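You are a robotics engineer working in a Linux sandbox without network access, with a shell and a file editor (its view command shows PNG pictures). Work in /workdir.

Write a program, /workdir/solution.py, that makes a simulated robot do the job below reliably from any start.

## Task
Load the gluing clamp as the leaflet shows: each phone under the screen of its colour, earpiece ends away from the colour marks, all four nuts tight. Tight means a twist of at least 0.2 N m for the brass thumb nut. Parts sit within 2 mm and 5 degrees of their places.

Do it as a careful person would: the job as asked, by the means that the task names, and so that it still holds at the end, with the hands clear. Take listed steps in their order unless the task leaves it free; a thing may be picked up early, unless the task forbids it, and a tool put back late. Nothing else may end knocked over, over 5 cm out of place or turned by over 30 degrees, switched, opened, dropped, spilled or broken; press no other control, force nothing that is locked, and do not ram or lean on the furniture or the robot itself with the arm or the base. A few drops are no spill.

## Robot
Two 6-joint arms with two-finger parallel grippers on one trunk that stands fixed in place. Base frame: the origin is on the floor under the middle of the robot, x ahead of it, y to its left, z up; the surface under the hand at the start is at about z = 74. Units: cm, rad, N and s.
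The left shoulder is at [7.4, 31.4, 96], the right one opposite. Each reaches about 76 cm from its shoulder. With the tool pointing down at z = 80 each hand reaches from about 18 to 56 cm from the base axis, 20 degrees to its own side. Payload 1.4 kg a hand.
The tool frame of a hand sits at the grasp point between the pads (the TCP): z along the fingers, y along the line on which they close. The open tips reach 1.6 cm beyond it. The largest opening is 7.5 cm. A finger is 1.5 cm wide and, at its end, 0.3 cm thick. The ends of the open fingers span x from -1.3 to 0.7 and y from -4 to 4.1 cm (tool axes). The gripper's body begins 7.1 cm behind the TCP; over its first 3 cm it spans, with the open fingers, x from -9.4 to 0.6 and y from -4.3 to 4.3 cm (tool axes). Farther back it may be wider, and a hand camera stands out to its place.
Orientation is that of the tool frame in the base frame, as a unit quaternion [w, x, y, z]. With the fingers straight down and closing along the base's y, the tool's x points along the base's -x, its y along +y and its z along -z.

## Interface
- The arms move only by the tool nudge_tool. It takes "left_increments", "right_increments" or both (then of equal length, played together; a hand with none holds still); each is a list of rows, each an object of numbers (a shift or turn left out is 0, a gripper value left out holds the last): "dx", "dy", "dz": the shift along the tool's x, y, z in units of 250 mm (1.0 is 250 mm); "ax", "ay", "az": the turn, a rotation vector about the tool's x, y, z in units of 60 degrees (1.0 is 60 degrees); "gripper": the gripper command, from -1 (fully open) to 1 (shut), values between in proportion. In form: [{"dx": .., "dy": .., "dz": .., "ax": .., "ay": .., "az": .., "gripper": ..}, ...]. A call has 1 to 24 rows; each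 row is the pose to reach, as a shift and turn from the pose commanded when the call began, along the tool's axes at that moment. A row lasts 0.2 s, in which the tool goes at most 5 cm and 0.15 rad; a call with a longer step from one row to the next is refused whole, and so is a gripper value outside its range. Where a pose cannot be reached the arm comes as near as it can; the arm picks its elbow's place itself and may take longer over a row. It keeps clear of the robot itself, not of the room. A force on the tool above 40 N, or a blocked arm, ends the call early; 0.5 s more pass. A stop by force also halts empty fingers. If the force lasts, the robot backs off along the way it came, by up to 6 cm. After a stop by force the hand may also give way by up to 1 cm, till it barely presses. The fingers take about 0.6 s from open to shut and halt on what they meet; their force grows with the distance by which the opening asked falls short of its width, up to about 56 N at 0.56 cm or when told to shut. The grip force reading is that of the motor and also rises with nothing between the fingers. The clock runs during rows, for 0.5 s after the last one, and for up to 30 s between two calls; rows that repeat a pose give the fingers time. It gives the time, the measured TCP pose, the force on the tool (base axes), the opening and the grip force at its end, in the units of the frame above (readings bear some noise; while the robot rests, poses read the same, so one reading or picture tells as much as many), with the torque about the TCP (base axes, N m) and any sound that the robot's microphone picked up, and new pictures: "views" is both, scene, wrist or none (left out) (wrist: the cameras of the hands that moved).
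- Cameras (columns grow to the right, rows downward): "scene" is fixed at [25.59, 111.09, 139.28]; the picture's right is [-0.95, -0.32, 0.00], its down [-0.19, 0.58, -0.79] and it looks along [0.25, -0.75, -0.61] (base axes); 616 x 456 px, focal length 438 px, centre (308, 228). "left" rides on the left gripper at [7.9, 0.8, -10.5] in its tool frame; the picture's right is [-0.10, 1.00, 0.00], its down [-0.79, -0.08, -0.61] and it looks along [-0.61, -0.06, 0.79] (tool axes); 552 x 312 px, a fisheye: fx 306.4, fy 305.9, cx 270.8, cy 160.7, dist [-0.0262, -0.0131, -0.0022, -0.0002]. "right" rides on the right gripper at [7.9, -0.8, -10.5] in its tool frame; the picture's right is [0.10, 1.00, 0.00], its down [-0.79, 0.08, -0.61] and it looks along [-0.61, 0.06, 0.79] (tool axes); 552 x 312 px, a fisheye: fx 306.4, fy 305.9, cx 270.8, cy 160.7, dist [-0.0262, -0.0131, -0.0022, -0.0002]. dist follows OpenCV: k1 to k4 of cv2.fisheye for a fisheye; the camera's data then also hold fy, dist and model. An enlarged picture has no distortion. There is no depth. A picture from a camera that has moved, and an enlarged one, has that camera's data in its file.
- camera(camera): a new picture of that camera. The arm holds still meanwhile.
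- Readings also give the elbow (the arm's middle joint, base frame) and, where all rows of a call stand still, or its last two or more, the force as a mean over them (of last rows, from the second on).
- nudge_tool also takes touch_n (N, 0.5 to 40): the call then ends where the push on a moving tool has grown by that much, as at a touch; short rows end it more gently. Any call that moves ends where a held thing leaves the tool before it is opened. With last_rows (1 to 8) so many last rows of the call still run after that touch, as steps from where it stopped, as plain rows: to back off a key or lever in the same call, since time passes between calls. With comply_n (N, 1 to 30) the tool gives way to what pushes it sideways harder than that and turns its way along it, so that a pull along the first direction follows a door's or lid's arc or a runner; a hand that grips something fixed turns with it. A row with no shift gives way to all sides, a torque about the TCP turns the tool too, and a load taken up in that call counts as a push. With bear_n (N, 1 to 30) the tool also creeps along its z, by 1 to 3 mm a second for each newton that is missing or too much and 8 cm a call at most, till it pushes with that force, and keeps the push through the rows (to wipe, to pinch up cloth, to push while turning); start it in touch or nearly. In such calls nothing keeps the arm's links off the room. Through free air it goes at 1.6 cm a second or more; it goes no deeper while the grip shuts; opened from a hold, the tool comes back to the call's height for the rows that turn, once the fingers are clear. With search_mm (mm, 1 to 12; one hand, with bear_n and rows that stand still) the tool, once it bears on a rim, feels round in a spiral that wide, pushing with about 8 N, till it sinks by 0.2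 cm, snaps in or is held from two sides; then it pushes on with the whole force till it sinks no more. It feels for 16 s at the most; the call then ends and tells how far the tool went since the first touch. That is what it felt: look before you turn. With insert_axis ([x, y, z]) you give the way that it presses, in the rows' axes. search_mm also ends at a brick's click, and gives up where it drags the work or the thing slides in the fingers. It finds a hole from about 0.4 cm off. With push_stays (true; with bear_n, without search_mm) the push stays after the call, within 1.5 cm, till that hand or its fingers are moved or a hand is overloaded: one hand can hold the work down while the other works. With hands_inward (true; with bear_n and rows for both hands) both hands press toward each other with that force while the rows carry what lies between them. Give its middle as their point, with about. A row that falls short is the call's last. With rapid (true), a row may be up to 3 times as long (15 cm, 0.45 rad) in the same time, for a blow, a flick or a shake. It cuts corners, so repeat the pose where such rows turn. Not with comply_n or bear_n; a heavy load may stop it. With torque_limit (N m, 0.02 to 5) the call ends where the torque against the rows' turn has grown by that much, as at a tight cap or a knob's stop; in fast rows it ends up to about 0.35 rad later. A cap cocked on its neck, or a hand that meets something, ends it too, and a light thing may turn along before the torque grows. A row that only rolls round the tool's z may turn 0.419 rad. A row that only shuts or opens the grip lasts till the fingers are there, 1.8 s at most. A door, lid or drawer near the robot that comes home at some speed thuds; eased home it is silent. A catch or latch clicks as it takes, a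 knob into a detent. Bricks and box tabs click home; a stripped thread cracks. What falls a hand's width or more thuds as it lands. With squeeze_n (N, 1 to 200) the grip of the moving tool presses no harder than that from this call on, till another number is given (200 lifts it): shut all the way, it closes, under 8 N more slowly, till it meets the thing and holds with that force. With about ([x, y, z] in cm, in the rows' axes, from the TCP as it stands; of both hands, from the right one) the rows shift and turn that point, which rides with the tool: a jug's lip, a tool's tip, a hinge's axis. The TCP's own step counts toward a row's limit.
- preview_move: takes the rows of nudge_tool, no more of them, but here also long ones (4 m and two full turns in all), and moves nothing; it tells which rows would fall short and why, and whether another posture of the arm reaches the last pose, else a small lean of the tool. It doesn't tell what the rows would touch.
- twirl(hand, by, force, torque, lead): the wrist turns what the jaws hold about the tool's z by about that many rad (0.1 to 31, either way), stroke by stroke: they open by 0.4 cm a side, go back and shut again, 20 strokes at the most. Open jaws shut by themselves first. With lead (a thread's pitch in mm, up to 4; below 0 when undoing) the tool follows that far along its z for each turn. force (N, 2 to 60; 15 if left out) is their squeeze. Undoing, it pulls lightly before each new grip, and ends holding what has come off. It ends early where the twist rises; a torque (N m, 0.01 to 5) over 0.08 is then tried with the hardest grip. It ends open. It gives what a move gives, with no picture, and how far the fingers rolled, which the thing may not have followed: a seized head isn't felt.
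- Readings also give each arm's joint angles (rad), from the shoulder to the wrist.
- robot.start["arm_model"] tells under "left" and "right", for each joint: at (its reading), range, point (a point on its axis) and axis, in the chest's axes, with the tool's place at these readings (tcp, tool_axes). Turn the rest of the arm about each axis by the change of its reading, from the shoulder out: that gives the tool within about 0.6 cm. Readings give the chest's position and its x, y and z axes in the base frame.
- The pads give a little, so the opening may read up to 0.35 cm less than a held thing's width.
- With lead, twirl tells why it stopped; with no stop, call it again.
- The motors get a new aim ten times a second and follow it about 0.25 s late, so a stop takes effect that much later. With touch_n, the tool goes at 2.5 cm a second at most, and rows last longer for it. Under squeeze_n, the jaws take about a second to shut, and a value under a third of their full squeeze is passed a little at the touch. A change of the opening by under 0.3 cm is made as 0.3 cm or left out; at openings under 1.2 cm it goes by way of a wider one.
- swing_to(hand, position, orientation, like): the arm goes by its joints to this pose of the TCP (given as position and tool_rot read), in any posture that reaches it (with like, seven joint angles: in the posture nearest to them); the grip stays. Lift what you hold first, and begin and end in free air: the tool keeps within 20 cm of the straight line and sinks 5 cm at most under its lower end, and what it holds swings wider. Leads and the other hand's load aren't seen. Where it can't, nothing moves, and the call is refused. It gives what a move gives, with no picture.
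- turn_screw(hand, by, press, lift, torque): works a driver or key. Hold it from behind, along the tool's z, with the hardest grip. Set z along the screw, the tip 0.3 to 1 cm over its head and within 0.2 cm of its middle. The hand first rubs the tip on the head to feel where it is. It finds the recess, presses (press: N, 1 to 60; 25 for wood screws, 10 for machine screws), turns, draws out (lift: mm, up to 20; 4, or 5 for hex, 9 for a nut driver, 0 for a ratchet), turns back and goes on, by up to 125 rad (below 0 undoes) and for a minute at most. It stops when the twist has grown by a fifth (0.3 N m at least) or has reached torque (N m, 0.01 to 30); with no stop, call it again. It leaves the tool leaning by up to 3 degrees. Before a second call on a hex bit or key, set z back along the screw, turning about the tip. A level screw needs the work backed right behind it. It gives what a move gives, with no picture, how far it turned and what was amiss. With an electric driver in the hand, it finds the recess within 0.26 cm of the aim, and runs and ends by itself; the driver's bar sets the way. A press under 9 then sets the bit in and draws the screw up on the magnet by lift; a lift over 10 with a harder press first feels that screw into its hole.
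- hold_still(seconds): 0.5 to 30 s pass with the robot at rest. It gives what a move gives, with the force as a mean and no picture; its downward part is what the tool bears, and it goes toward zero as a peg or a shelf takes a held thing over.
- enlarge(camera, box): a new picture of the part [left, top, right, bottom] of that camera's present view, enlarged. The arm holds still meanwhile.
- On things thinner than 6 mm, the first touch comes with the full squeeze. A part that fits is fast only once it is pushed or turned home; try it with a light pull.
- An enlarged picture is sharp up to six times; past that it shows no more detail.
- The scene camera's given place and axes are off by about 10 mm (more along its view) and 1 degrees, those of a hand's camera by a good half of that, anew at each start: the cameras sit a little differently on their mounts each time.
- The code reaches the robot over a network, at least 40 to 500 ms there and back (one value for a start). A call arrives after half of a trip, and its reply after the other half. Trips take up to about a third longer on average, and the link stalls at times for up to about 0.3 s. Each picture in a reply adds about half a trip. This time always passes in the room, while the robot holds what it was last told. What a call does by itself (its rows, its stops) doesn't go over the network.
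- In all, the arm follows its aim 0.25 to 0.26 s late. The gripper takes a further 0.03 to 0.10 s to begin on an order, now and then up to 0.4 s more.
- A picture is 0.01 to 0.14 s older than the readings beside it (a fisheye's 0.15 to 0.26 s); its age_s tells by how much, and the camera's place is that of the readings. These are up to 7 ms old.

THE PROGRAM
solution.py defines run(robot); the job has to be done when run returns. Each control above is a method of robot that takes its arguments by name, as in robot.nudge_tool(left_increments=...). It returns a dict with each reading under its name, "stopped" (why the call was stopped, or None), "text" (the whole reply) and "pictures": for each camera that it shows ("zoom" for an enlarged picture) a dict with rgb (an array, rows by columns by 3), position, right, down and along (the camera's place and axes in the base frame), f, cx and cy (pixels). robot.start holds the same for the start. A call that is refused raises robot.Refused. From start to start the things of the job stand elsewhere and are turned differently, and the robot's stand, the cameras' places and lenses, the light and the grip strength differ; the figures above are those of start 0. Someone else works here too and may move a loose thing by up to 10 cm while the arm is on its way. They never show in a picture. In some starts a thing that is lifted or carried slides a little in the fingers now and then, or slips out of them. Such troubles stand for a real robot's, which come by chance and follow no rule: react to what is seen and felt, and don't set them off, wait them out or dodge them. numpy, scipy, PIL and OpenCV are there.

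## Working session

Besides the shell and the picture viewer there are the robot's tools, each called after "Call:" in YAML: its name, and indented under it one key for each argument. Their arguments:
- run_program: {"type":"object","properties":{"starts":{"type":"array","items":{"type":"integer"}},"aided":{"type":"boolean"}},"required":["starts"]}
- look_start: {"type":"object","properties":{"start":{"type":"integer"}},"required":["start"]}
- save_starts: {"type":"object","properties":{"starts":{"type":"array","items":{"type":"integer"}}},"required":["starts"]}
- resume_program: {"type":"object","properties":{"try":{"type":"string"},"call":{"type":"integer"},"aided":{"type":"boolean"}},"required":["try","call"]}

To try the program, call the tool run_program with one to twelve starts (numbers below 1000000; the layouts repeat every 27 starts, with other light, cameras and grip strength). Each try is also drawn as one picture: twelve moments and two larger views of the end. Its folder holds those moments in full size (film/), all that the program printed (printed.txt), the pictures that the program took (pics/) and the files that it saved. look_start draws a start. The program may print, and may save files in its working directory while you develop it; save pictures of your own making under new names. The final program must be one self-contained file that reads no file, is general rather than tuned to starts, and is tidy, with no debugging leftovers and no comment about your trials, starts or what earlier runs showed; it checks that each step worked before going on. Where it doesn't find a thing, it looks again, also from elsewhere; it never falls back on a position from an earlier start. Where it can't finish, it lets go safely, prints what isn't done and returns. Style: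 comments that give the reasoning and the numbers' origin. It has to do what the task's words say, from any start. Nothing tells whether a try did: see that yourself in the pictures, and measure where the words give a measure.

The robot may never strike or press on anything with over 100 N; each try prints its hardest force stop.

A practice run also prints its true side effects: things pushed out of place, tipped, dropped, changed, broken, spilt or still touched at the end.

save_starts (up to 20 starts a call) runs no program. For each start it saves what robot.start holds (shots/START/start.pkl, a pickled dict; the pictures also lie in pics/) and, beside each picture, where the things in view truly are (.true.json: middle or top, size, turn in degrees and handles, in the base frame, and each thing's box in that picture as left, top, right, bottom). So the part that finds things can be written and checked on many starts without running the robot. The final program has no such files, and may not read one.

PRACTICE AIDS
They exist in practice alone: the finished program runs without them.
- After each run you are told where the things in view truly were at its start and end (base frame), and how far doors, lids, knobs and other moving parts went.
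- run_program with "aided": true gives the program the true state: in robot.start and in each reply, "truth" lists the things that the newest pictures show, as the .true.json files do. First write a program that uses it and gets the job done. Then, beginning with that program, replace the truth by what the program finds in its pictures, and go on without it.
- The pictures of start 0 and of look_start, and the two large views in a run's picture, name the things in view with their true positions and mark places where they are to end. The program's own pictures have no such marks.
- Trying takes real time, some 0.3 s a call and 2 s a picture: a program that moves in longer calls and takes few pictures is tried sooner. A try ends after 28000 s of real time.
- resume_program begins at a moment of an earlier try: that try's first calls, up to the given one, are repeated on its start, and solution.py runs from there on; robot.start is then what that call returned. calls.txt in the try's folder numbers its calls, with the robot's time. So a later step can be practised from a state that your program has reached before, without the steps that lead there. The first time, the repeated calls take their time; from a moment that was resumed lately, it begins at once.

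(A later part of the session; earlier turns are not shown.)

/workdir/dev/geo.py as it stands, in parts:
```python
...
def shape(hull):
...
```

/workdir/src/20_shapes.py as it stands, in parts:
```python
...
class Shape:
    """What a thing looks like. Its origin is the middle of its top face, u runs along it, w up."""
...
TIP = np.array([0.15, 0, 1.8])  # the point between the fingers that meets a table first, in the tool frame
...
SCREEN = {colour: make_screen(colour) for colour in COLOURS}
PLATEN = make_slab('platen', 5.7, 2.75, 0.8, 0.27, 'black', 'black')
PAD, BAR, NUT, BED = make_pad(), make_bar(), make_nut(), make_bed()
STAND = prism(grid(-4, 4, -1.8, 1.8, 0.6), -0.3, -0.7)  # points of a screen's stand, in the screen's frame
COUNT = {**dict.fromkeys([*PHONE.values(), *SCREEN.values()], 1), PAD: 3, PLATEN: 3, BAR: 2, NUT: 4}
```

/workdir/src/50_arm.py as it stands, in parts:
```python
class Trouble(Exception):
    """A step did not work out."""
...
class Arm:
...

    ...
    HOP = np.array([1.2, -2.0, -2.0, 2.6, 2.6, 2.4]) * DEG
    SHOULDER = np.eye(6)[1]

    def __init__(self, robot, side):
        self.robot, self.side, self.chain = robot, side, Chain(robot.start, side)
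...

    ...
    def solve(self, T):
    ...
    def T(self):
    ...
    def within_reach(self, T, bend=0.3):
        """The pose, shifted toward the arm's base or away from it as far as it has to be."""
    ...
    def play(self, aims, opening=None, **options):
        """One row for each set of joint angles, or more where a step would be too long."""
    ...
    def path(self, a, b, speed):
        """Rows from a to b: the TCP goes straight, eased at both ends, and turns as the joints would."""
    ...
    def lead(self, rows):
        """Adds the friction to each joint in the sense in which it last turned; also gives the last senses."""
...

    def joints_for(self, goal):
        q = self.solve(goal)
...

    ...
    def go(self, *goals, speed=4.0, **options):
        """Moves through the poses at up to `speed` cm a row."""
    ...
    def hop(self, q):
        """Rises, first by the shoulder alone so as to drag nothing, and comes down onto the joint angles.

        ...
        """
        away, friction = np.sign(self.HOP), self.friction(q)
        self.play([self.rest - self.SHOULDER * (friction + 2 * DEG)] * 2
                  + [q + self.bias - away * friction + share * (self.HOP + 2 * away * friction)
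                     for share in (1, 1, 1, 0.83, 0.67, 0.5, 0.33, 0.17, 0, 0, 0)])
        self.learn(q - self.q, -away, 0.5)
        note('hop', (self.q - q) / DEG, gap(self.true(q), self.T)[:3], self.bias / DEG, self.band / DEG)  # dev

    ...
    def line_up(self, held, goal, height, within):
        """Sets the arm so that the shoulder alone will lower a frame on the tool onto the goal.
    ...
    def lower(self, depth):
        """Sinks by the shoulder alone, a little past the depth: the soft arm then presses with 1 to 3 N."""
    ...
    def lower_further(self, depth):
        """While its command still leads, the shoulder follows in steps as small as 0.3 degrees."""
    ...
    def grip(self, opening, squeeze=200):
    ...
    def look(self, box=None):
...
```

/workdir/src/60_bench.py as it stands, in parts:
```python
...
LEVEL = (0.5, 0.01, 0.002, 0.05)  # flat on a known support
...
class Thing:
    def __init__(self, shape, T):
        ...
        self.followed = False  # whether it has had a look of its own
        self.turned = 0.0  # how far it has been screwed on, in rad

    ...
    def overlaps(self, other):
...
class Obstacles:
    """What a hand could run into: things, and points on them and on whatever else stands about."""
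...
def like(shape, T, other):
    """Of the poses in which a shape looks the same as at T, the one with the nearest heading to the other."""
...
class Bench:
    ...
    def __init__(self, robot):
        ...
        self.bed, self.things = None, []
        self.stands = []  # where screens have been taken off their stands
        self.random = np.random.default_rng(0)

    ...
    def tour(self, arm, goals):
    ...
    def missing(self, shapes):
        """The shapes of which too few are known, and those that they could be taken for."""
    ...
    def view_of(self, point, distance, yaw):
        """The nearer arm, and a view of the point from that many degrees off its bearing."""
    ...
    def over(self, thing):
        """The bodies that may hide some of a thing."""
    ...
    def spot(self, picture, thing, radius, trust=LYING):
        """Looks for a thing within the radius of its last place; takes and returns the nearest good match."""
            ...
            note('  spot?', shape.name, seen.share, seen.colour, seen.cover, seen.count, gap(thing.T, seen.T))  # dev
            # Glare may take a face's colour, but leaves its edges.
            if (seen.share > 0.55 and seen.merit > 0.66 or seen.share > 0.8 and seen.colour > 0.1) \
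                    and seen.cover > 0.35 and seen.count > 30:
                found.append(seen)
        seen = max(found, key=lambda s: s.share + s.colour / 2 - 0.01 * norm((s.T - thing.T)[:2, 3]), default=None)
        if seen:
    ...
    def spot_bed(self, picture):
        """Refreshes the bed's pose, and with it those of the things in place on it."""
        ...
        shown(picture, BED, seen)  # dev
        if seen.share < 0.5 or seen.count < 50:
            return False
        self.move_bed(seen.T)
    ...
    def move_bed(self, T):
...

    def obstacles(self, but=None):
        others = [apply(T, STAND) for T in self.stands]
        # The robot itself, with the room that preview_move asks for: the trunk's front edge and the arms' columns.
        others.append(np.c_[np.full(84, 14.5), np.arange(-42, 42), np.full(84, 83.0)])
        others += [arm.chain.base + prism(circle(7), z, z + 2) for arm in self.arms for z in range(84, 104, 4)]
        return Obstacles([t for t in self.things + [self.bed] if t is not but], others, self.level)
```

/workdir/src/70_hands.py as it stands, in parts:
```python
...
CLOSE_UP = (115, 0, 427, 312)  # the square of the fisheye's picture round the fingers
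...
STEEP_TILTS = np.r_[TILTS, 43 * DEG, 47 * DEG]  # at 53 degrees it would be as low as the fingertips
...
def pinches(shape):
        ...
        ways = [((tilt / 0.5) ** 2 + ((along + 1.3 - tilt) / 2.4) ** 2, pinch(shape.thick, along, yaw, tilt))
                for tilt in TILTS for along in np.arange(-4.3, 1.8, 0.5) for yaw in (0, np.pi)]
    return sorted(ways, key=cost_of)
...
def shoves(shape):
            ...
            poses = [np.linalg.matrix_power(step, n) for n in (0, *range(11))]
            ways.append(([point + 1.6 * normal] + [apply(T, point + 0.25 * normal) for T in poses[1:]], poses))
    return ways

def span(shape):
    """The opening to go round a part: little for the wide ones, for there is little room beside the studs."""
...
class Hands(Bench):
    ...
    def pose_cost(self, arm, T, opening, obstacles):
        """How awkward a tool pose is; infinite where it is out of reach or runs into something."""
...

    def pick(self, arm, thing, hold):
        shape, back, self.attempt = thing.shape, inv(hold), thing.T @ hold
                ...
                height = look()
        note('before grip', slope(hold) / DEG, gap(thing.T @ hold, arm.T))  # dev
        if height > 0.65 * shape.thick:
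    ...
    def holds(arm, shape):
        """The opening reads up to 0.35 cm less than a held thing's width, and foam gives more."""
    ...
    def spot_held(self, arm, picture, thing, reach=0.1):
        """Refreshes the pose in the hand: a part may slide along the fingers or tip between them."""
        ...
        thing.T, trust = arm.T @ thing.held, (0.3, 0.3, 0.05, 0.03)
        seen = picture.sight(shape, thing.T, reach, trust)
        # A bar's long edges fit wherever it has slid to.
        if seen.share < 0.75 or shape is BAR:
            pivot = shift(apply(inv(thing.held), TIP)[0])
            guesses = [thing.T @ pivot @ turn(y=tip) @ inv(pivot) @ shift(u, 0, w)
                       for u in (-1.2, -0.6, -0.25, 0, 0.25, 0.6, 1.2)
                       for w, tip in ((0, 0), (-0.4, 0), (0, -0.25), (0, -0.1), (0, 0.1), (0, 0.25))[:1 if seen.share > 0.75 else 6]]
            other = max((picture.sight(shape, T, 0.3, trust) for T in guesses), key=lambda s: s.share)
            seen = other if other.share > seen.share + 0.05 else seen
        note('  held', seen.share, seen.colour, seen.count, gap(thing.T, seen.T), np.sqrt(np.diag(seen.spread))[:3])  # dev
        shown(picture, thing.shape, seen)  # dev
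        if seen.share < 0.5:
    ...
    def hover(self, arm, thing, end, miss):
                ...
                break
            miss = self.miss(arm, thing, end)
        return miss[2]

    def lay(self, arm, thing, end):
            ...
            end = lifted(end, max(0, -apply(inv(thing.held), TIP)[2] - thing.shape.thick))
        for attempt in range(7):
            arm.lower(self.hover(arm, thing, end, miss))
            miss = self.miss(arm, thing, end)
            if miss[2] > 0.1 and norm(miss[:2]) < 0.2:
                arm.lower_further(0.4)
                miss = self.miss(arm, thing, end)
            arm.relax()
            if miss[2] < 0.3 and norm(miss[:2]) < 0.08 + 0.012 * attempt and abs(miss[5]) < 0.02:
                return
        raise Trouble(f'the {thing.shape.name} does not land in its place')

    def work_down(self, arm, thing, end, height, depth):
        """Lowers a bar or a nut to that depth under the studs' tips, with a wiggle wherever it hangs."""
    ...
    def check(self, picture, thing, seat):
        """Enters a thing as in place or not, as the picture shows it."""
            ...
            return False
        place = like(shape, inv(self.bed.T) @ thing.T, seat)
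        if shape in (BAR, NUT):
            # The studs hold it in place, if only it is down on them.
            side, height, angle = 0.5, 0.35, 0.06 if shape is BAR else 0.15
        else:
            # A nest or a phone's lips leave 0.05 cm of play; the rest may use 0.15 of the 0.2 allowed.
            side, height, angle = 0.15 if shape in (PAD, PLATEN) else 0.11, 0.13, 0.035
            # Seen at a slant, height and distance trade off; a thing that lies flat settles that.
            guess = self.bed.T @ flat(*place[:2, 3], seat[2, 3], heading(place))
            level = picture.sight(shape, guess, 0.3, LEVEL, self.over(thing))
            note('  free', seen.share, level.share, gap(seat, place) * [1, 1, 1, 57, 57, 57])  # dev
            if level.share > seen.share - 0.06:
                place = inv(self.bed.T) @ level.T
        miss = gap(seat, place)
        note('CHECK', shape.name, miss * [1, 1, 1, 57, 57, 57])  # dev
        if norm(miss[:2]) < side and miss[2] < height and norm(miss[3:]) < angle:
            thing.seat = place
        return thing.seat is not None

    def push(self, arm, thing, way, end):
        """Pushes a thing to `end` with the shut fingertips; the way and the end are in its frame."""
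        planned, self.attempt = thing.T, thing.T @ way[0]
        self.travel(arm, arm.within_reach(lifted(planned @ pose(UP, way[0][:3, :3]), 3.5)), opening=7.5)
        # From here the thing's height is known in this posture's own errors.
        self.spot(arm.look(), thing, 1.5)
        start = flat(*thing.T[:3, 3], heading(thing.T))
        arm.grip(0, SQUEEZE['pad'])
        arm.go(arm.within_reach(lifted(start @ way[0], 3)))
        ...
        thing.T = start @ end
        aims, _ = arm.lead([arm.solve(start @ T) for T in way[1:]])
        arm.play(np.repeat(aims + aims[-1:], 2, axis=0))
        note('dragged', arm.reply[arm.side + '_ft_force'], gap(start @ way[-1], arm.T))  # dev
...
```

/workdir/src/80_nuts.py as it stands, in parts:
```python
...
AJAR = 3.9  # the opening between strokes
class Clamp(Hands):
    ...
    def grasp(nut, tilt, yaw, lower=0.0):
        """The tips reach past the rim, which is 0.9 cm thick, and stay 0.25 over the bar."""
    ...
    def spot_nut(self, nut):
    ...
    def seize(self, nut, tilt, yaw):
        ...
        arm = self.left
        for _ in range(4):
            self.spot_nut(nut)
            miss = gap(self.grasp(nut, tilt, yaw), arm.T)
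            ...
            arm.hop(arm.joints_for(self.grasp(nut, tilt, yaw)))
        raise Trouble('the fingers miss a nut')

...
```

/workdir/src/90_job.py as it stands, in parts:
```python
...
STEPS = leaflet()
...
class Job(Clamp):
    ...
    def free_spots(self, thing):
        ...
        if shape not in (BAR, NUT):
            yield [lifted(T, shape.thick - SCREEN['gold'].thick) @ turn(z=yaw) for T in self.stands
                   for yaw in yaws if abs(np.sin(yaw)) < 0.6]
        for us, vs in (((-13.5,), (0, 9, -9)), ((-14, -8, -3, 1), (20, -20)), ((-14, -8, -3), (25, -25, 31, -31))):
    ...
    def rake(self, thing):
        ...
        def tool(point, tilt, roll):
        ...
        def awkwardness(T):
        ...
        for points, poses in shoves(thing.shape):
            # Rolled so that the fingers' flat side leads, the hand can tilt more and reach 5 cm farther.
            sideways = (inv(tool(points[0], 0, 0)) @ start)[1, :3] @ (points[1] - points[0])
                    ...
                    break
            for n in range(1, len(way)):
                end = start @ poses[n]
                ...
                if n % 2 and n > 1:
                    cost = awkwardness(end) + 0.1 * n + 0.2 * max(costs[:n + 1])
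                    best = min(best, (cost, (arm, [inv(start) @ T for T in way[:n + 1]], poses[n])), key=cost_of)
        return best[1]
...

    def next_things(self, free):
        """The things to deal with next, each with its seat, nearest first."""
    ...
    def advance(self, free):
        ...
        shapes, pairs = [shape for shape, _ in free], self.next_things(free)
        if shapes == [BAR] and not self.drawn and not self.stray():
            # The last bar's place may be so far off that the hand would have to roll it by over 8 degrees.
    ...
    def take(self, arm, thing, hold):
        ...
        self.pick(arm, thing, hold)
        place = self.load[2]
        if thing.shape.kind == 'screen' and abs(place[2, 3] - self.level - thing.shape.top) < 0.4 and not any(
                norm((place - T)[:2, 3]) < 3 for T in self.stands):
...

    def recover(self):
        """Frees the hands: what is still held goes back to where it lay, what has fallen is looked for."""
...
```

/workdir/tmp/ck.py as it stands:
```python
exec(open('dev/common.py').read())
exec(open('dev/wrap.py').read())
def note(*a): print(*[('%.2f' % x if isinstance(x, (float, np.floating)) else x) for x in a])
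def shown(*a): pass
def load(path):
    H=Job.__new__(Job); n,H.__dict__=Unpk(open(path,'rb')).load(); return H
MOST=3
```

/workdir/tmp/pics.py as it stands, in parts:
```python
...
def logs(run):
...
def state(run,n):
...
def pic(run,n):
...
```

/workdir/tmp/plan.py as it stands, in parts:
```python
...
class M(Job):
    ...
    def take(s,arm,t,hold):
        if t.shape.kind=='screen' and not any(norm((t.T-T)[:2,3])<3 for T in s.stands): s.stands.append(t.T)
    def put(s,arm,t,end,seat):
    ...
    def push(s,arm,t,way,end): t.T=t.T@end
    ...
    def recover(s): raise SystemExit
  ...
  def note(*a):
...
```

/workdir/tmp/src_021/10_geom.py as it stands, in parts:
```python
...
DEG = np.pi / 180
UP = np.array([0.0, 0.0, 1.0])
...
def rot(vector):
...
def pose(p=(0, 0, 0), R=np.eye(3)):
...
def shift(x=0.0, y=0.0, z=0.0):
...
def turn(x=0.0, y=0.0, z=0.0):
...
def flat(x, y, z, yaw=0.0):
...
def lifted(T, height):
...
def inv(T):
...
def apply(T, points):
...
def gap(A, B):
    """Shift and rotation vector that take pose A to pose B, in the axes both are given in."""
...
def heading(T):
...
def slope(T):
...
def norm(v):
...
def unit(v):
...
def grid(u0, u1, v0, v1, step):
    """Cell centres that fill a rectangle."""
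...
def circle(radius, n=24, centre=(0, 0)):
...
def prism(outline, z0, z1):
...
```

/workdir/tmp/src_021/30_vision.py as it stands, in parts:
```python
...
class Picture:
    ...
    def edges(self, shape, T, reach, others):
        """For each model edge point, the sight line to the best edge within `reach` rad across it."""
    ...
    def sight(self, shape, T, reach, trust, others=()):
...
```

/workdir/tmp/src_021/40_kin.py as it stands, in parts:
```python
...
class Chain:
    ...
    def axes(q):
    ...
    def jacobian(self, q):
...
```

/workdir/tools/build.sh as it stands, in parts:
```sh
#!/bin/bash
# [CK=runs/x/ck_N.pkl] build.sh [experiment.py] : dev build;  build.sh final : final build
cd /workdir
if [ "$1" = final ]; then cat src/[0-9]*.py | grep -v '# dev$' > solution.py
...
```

```bash
cd /workdir && cat > tmp/e1.py <<'E'
import sys; sys.path.insert(0,'tools'); from ed import *
# ---- shapes
sub(20, "STAND = prism(grid(-4, 4, -1.8, 1.8, 0.6), -0.3, -0.7)  # points of a screen's stand, in the screen's frame\n",
        "STAND = Shape('stand', (4.35, 2.05), 0.85)  # 0.35 larger all round, as its place is known only from its screen's\n")
# ---- arm
sub(50, "    SHOULDER = np.eye(6)[1]\n", "    SHOULDER = np.eye(6)[1]\n    STIFFNESS = np.repeat((8000, 600), 3)  # N cm a rad, from the forces read as the command leads a blocked arm\n")
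sub(50, "    def joints_for(self, goal):", '''    def strain(self, q, force):
        """How far the command has to lead the joints for the fingertips to exert the force."""
        lever = self.chain.axes(q) @ TIP
        return self.chain.jacobian(q).T @ np.r_[force, np.cross(lever, force)] / self.STIFFNESS

    def joints_for(self, goal):''')
sub(50, '''        self.play([self.rest - self.SHOULDER * (friction + 2 * DEG)] * 2
                  + [q + self.bias - away * friction + share * (self.HOP + 2 * away * friction)
                     for share in (1, 1, 1, 0.83, 0.67, 0.5, 0.33, 0.17, 0, 0, 0)])
''', '''        # Near the robot's own body, the top of the hop may be cut short.
        with suppress(Short):
            self.play([self.rest - self.SHOULDER * (friction + 2 * DEG)] * 2
                      + [q + self.bias - away * friction + share * (self.HOP + 2 * away * friction)
                         for share in (1, 1, 1, 0.83, 0.67, 0.5, 0.33, 0.17, 0, 0, 0)])
''')
# ---- bench
sub(60, "        self.turned = 0.0  # how far", "        self.doubts = 0  # how often it has been checked and found out of place\n        self.turned = 0.0  # how far")
sub(60, "        self.stands = []  # where screens have been taken off their stands\n", "        self.stands = []  # those that the screens have been taken off\n")
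sub(60, '''            # Glare may take a face's colour, but leaves its edges.
            if (seen.share > 0.55 and seen.merit > 0.66 or seen.share > 0.8 and seen.colour > 0.1) \\
                    and seen.cover > 0.35 and seen.count > 30:
                found.append(seen)
''', '''            # Glare may take a face's colour, but leaves its edges; those alone count only in the expected place.
            by_edges = seen.share > 0.8 and (seen.colour > 0.1 or norm((seen.T - thing.T)[:3, 3]) < 0.7)
            if (by_edges or seen.share > 0.55 and seen.merit > 0.66) and seen.cover > 0.35 and seen.count > 30:
                found.append(seen)
''')
sub(60, "        if seen.share < 0.5 or seen.count < 50:\n", "        if seen.share < 0.5 or seen.count < (35 if seen.share > 0.85 else 50):\n")
cut(60, "    def obstacles(self, but=None):", None, '''    def obstacles(self, but=None):
        # The robot itself, with the room that preview_move asks for: the trunk's front edge and the arms' columns.
        robot = [np.c_[np.full(84, 14.5), np.arange(-42, 42), np.full(84, 83.0)]]
        robot += [arm.chain.base + prism(circle(7), z, z + 2) for arm in self.arms for z in range(84, 104, 4)]
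        return Obstacles([t for t in self.things + self.stands + [self.bed] if t is not but], robot, self.level)
''')
# ---- hands
sub(70, "np.arange(-4.3, 1.8, 0.5)", "np.arange(-4.3, 4.3, 0.5)")
sub(70, "[point + 1.6 * normal]", "[point + 1.3 * normal]")
cut(70, "    def pick(self, arm, thing, hold):", "        note('before grip'", '''    def offset(self, arm, thing, hold):
        """Looks at the thing between the open fingers, and tells how far these are from the hold."""
        before = thing.T
        if not self.spot(arm.look(CLOSE_UP), thing, 1.5) or norm(gap(before, thing.T)[3:]) > 0.25:
            raise Trouble(f'the {thing.shape.name} does not lie between the fingers as planned')
        return (arm.T @ inv(hold) - thing.T)[:3, 3]

    def down_to_part(self, arm, thing, hold):
        """Lowers the open fingers round a flat part; returns their height over the hold."""
        back = inv(hold)
        arm.line_up(back, thing.T, thing.shape.thick + 1.0, 0.4)
        self.offset(arm, thing, hold)
        arm.line_up(back, thing.T, thing.shape.thick + 1.0, 0.12)
        # Beside a stand, the mat does not stop the tips at the right depth.
        aloft = apply(thing.T @ hold, TIP)[2] > self.level + 0.65
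        arm.lower((arm.T @ back - thing.T)[2, 3] - 0.2 * aloft)
        return self.offset(arm, thing, hold)[2]

    def down_to_nut(self, arm, nut, hold):
        """The same, but straight down: near the arm's base the shoulder's arc would take a finger through a nut."""
        aside = np.zeros(3)
        for _ in range(3):
            arm.go(arm.within_reach(lifted(nut.T @ hold, 2.4)), speed=1.5)
            self.offset(arm, nut, hold)
            arm.go(shift(*-aside) @ nut.T @ hold, speed=0.7)
            miss = self.offset(arm, nut, hold)
            note('  down to nut', miss)  # dev
            if norm(miss[:2]) < 0.5:
                return miss[2]
            # The same move misses in the same way.
            aside[:2] += 0.7 * miss[:2]
        raise Trouble('the fingers do not get round a nut')

    def pick(self, arm, thing, hold):
        shape, self.attempt = thing.shape, thing.T @ hold
        height = (self.down_to_nut if shape is NUT else self.down_to_part)(arm, thing, hold)
        for _ in range(3):
            # More than the 10 N that friction may feign means that a finger stands on something.
            if height > 0.3 * shape.thick and arm.reply[arm.side + '_ft_force'][2] < 10:
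                arm.lower_further(height)
                height = self.offset(arm, thing, hold)[2]
''')
cut(70, "        seen = picture.sight(shape, thing.T, reach, trust)\n        # A bar's", "        note('  held'", '''        seen = picture.sight(shape, thing.T, reach, trust)

        def score(sighting):
            # What is held lies midway between the fingers.
            return sighting.share - 0.5 * max(0, abs(apply(inv(arm.T), sighting.T[:3, 3])[1]) - 0.25)
        # A bar's long edges fit wherever it has slid to.
        if score(seen) < 0.75 or shape is BAR:
            guesses = slips(shape, thing.held, score(seen) < 0.75)
            other = max((picture.sight(shape, arm.T @ T, 0.3, trust) for T in guesses), key=score)
            seen = other if score(other) > score(seen) + 0.05 else seen
''')
sub(70, "def span(shape):", '''def slips(shape, held, tipped):
    """Poses in the tool frame that a held part may have slid to, or also sunk or tipped to."""
    up = unit(held[:3, 2] * (1, 0, 1))
    centred, along = pose(held[:3, 3] * (1, 0, 1), rot(np.cross(held[:3, 2], up)) @ held[:3, :3]), np.cross((0, 1, 0), up)
    tips = np.array([-0.25, -0.1, 0.1, 0.25]) * (2 if shape is NUT else 1)
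    changes = [(0, 0)] + tipped * [(0.4, 0), (-0.4, 0), *((0, tip) for tip in tips)]
    return [shift(*TIP) @ turn(y=tip) @ shift(*u * along + w * up - TIP) @ centred
            for u in (-1.2, -0.6, -0.25, 0, 0.25, 0.6, 1.2) for w, tip in changes]


def span(shape):''')
sub(70, '''        miss = self.miss(arm, thing, end)
        if thing.shape.kind == 'screen':
''', '''        if thing.shape is PAD:
            # Foam creeps 0.05 cm away from the arm as it is let go.
            end = shift(-0.05) @ end
        miss = self.miss(arm, thing, end)
        if thing.shape.kind == 'screen':
''')
cut(70, "        place = like(shape, inv(self.bed.T) @ thing.T, seat)", "    def push(self", '''        place = like(shape, inv(self.bed.T) @ thing.T, seat)
        lean, ease, middle = slope(place), min(thing.doubts, 4), seat
        if shape in (BAR, NUT):
            # The studs hold it in place, if only it is down on them.
            side, height, angle = (0.8, 0.55, 0.06) if shape is BAR else (0.5, 0.35, 0.15)
            most_lean = angle
        else:
            # Of the 0.2 cm allowed, 0.05 go to the error of this measure. A second try need not be as good.
            side, height, angle, most_lean = 0.11 + 0.01 * ease, 0.13, 0.035, 0.035
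            if shape not in (PAD, PLATEN):
                # A nest or a phone's lips leave 0.05 cm of play, and a part that rides on them leans by 0.018 rad.
                # The edges of these thin parts look 0.05 cm farther off than they are.
                side, most_lean, middle = 0.12 + 0.02 * ease, 0.012, shift(0.05) @ seat
            # Seen at a slant, height and distance trade off; a thing that lies flat settles that.
            guess = self.bed.T @ flat(*place[:2, 3], seat[2, 3], heading(place))
            level = picture.sight(shape, guess, 0.3, LEVEL, self.over(thing))
            note('  free', seen.share, level.share, gap(seat, place) * [1, 1, 1, 57, 57, 57])  # dev
            if level.share > seen.share - 0.06:
                place = inv(self.bed.T) @ level.T
        miss = gap(middle, place)
        note('CHECK', shape.name, gap(seat, place) * [1, 1, 1, 57, 57, 57])  # dev
        if norm(miss[:2]) < side and abs(miss[2]) < height and abs(miss[5]) < angle and lean < most_lean:
            thing.seat = place
        thing.doubts += thing.seat is None
        return thing.seat is not None

''')
sub(70, '''        aims, _ = arm.lead([arm.solve(start @ T) for T in way[1:]])
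''', '''        rows = [arm.solve(start @ T) for T in way[1:]]
        # A slanted finger would ride up over the part unless it pressed down; the part needs about 1.3 N.
        force = 1.3 * unit((start @ (way[-1] - way[0]))[:3, 3]) - UP
        aims = [aim + arm.strain(q, force) for aim, q in zip(arm.lead(rows)[0], rows)]
''')
# ---- nuts
cut(80, "        for _ in range(4):\n            self.spot_nut(nut)", "        raise Trouble('the fingers miss a nut')", '''        for attempt in range(7):
            if attempt:
                arm.hop(arm.joints_for(self.grasp(nut, tilt, yaw)))
            self.spot_nut(nut)
            miss, ease = gap(self.grasp(nut, tilt, yaw), arm.T), 0.03 * attempt
            note('  seize', miss[:3])  # dev
            if norm(miss[:2]) < 0.45 + ease and -0.3 < miss[2] < 0.3 + ease:
                arm.grip(0)
                if self.holds(arm, NUT):
                    return
                arm.grip(AJAR)
''')
# ---- job
sub(90, '''            yield [lifted(T, shape.thick - SCREEN['gold'].thick) @ turn(z=yaw) for T in self.stands
''', '''            yield [lifted(stand.T, shape.thick) @ turn(z=yaw) for stand in self.stands
''')
cut(90, "        place = self.load[2]\n", "    def recover(self):", '''        stand = Thing(STAND, lifted(self.load[2], -thing.shape.thick))
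        if (thing.shape.kind == 'screen' and abs(self.load[2][2, 3] - self.level - thing.shape.top) < 0.4
                and not any(stand.overlaps(other) for other in self.stands)):
            self.stands.append(stand)

''')
cut(90, "            # Rolled so that the fingers' flat side leads", "            for n in range(1, len(way)):", '''            # Rolled by a quarter turn, the hand can tilt more and reach 5 cm farther.
            _, sideways, _ = (inv(tool(points[0], 0, 0)) @ start)[:3, :3] @ (points[1] - points[0])
            rolled = [(tilt * DEG, np.copysign(np.pi / 2, sideways)) for tilt in (43, 49, 55)]
            for tilt, roll in [(tilt, 0) for tilt in STEEP_TILTS[2:-1]] + rolled:
                way = [tool(point, tilt, roll) for point in points]
                costs = [self.pose_cost(arm, T, 0, obstacles) for T in way]
                if max(costs[:5]) < 1.5:
                    break
            # A push that is no pull toward the arm may go wrong and take the thing out of reach for good.
            risk = 3 * (1 - unit((way[-1] - way[0])[:2, 3]) @ unit((arm.chain.base - way[0][:3, 3])[:2]))
''')
sub(90, "                    cost = awkwardness(end) + 0.1 * n + 0.2 * max(costs[:n + 1])\n", "                    cost = awkwardness(end) + 0.1 * n + 0.2 * max(costs[:n + 1]) + risk\n")
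sub(90, '''        if shapes == [BAR] and not self.drawn''', '''        if BAR in shapes and (self.stray() or self.missing([BAR])) and any(self.fell_home(seat) for _, seat in free):
            return
        if shapes == [BAR] and not self.drawn''')
sub(90, "    def next_things(self, free):", '''    def fell_home(self, seat):
        """Whether a bar that is lost or astray has fallen into this seat, where it may be out of reach."""
        things, known, stray, bar = self.things, self.bed.T, self.stray(), Thing(BAR, self.bed.T @ seat)
        self.things, bar.seat = [t for t in things if t is not stray or t.shape is not BAR] + [bar], seat
        pictures = self.tour(*self.view_of(apply(known, (-1, 0, 2)), 22, self.random.uniform(-20, 20)))
        found = any(self.spot_bed(picture) and self.check(picture, bar, seat) for picture in pictures)
        self.things = self.things if found else things
        self.move_bed(known)
        return found

    def next_things(self, free):''')
E
python3 tmp/e1.py && tools/build.sh && cat dev/common.py
python3 - <<'E'
import sys; sys.path.insert(0,'/workdir/tools'); from ed import *
sub('/workdir/tmp/plan.py', "not any(norm((t.T-T)[:2,3])<3 for T in s.stands): s.stands.append(t.T)", "not any(t.overlaps(o) for o in s.stands): s.stands.append(Thing(STAND,lifted(t.T,-.3)))")
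sub('/workdir/tmp/ck.py', ".load(); return H", """.load()
    H.stands=[s if isinstance(s,Thing) else Thing(STAND,lifted(s,-.3)) for s in H.stands]
    for t in H.things: t.__dict__.setdefault('doubts',0)
    return H""")
E
```

```text
2322 solution.py
import pickle,time,json,glob,sys
for f in sorted(glob.glob('/workdir/src/[1-9]*.py')): exec(compile(open(f).read(),f,'exec'))
np.set_printoptions(suppress=True,precision=3,linewidth=200)
def q2T(p,q): return pose(p,Rotation.from_quat([*q[1:],q[0]]).as_matrix())
def camT(d): return pose(d['position'],Rotation.from_matrix(np.array([d['right'],d['down'],d['along']],float).T).as_matrix())
def overlay(pic,items,scale=2,others=()):
    im=cv2.resize(pic.rgb,None,fx=scale,fy=scale,interpolation=cv2.INTER_CUBIC)
    for shape,T,*lab in items:
        e=pic.edges(shape,T,.004,others)
        if e is None: continue
        P,al,rays,g,w=e; uv=pic.pixel(apply(T,P)); q=pic.pixel(pic.T[:3,3]+rays*10)
        for a,b,ww in zip(uv,q,w):
            cv2.circle(im,tuple(int(v) for v in (a*scale-.5)*16),12,(0,255,0) if ww>0 and norm(a-b)<1.2 else (255,0,255),-1,cv2.LINE_AA,4)
        if lab: cv2.putText(im,lab[0],tuple(int(v) for v in pic.pixel(T[:3,3])*scale-[25,0]),0,.45,(255,255,0),1,cv2.LINE_AA)
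    return im
def sheet(ims,cols,out='/workdir/tmp/a.png'):
    rows=[]
    for r in range(0,len(ims),cols):
        R=ims[r:r+cols]; h=max(i.shape[0] for i in R); rows.append(np.hstack([np.pad(i,((0,h-i.shape[0]),(0,0),(0,0))) for i in R]))
    w=max(r.shape[1] for r in rows); cv2.imwrite(out,np.vstack([np.pad(r,((0,0),(0,w-r.shape[1]),(0,0))) for r in rows])[...,::-1])
```

```bash
cd /workdir && grep -n "^\[52[3-7] " runs/027_start3/notes.txt | cut -c1-170; grep -n "^\[125[3-9] " runs/027_start6/notes.txt | cut -c1-170; cat > tmp/t1.py <<'E'
exec(open('tmp/pics.py').read())
np.set_printoptions(precision=2,floatmode='fixed')
run='027_start4'
H=state(run,696)
for n in (697,699,701,703):
    P=pic(run,n); seat=STEPS[4][0][1]
    things,known,stray,bar=H.things,H.bed.T,H.stray(),Thing(BAR,H.bed.T@seat)
    H.things,bar.seat=[t for t in things if t is not stray]+[bar],seat
    print(n,H.spot_bed(P) and H.check(P,bar,seat)); H.things=things; H.move_bed(known)
run='027_start10'
L,seen,_=logs(run)
for n in (948,950,959,968,977):
    P=pic(run,n); H=state(run,n); arm=H.left; arm.q,arm.opening=P.q,P.opening
    prev=[s for s in seen if s[0]==945 and s[1]=='nut'][0]
    t=Thing(NUT,None); t.held=prev[4]@prev[2]
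    t0=time.time(); H.spot_held(arm,P,t); print(n,t.held[:3,3],t.held[:3,2],prev[4]@prev[2][:,3],time.time()-t0)
E
timeout 300 python3 tmp/t1.py 2>&1 | grep -v 'spot?'
```

```text
1002:[523 1000] go left [ 0.62  1.19  0.79  0.57  1.23 -0.43] miss [ 0.10  0.29 -0.14  0.22  0.02  0.10] [-0.16 -0.03 -0.25]
1003:[524 1000]   spot? platen 0.47 0.46 1.00 58 [-0.19  0.20  0.19 -0.00  0.01 -0.03]
1004:[524 1000]   spot? platen 1.00 0.48 1.00 124 [-0.53  0.50  0.20 -0.02 -0.00  0.03]
1005:[524 1000]   spot? platen 0.79 0.58 1.00 116 [-0.74  0.96  0.22 -0.03 -0.02  0.04]
1006:[524 1000]   spot? platen 0.43 0.48 1.00 63 [-2.05  3.78  0.18 -0.01 -0.01  0.03]
1007:[524 1000]   spot? platen 1.00 0.48 1.00 124 [-0.53  0.49  0.19 -0.02 -0.01  0.03]
1008:[524 1000]   spot platen 1.00 0.48 1.00 124 [-0.53  0.50  0.20 -0.02 -0.00  0.03]
1009:[525 1004] hop [-0.09  0.27 -0.03 -0.04  0.05  0.04] [ 0.02  0.12 -0.26] [-0.09 -0.34 -1.10  0.60 -0.24 -0.16] [0.38 1.52 0.91 0.96 0.76 0.85]
1010:[526 1004]   spot? platen 0.46 0.05 0.99 75 [ 0.10 -0.31 -0.17 -0.02 -0.01  0.01]
1011:[526 1004]   spot? platen 0.89 0.07 0.98 146 [ 0.25  0.38  0.03 -0.00 -0.00  0.01]
1012:[526 1004]   spot? platen 0.59 0.22 0.99 100 [-0.08  1.01  0.07 -0.01 -0.02  0.00]
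1013:[526 1004] TROUBLE the platen does not lie between the fingers as planned
2213:[1254 2283]   spot? nut 0.92 0.32 0.85 122 [ 0.36  0.09 -0.15 -0.00 -0.01 -0.03]
2214:[1254 2283]   spot? nut 0.89 0.29 0.84 118 [ 0.09  0.07 -0.10  0.00 -0.00  0.00]
2215:[1254 2283]   spot? nut 0.43 0.40 0.85 56 [-0.93 -0.33 -0.15  0.00  0.03 -0.02]
2216:[1254 2283]   spot nut 0.92 0.32 0.85 122 [ 0.36  0.09 -0.15 -0.00 -0.01  0.00]
2217:[1254 2283]   seize [-0.46 -0.24 -0.07]
2218:[1255 2287] hop [ 0.22 -0.14  1.26 -0.27  0.20  0.04] [-0.42  0.08 -0.53] [ 0.03 -0.11 -0.51 -0.15  0.11  0.07] [0.42 1.48 0.66 0.65 0.77 0.76]
2219:[1256 2287]   spot? nut 0.51 0.12 0.85 65 [ 0.07  0.02  0.03 -0.02  0.01 -0.01]
2220:[1256 2287]   spot? nut 0.84 0.07 0.83 111 [ 0.11  0.25  0.02 -0.01 -0.00 -0.04]
2221:[1256 2287]   spot? nut 0.50 0.62 0.86 61 [-0.22  0.20 -0.37 -0.24 -0.29  0.01]
2222:[1257 2287]   spot? nut 0.82 0.03 0.83 105 [ 0.15  0.26  0.01 -0.00 -0.01  0.00]
2223:[1257 2287]   spot? nut 0.95 0.02 0.83 123 [ 0.05  0.25  0.02  0.00 -0.01 -0.01]
2224:[1257 2287]   spot? nut 0.54 0.35 1.00 55 [-3.51 -0.27  0.05 -0.46  0.42  0.01]
2225:[1257 2287]   spot? nut 0.59 0.40 0.93 76 [-0.45  0.40 -0.37 -0.47 -0.28  0.06]
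2226:[1257 2287]   spot? nut 0.60 1.00 0.15 6 [ 1.86 -2.39 -0.38 -0.76 -0.05 -0.01]
2227:[1257 2287] TROUBLE a nut is not made out on its stud
2228:[1259 2291] go left [0.59 1.17 0.57 0.88 2.11 0.68] miss [ 0.09 -0.40  1.91 -1.30  0.01 -0.05] [-0.14 -0.00 -0.52]
2229:[1259 2291] CKPT 1259 6
2230:[1259 2291] STROKE [  3.63 -13.31   5.63] -5.93 39.00 [ 28.65 -35.81]
  bed 0.76 232 [-0.06  0.48  0.22  0.01  0.00  0.01] [0.04 0.05 0.05]
  spot bar 0.83 0.90 0.51 111 [ 0.24 -0.83 -0.67  0.00 -0.00 -0.01]
  bed 0.74 238 [-0.02  0.01  0.03  0.00  0.00  0.00] [0.03 0.05 0.05]
CHECK bar [ 0.23 -0.83 -0.70 -0.12 -0.23 -0.44]
697 False
  bed 0.63 206 [-0.24  0.26  0.31  0.02 -0.00  0.00] [0.02 0.05 0.03]
699 False
  bed 0.68 249 [-0.20  0.45  0.20  0.02  0.01  0.01] [0.03 0.04 0.04]
701 False
  bed 0.62 254 [-0.28  0.17  0.40  0.01  0.01 -0.00] [0.03 0.02 0.04]
703 False
Traceback (most recent call last):
  File "/workdir/tmp/t1.py", line 16, in <module>
    t0=time.time(); H.spot_held(arm,P,t); print(n,t.held[:3,3],t.held[:3,2],prev[4]@prev[2][:,3],time.time()-t0)
                    ~~~~~~~~~~~^^^^^^^^^
  File "/workdir/src/70_hands.py", line 214, in spot_held
    guesses = slips(shape, thing.held, score(seen) < 0.75)
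  File "/workdir/src/70_hands.py", line 71, in slips
    changes = [(0, 0)] + tipped * [(0.4, 0), (-0.4, 0), *((0, tip) for tip in tips)]
                         ~~~~~~~^~~~~~~~~~~~~~~~~~~~~~~~~~~~~~~~~~~~~~~~~~~~~~~~~~~~
TypeError: can't multiply sequence by non-int of type 'numpy.bool'
```

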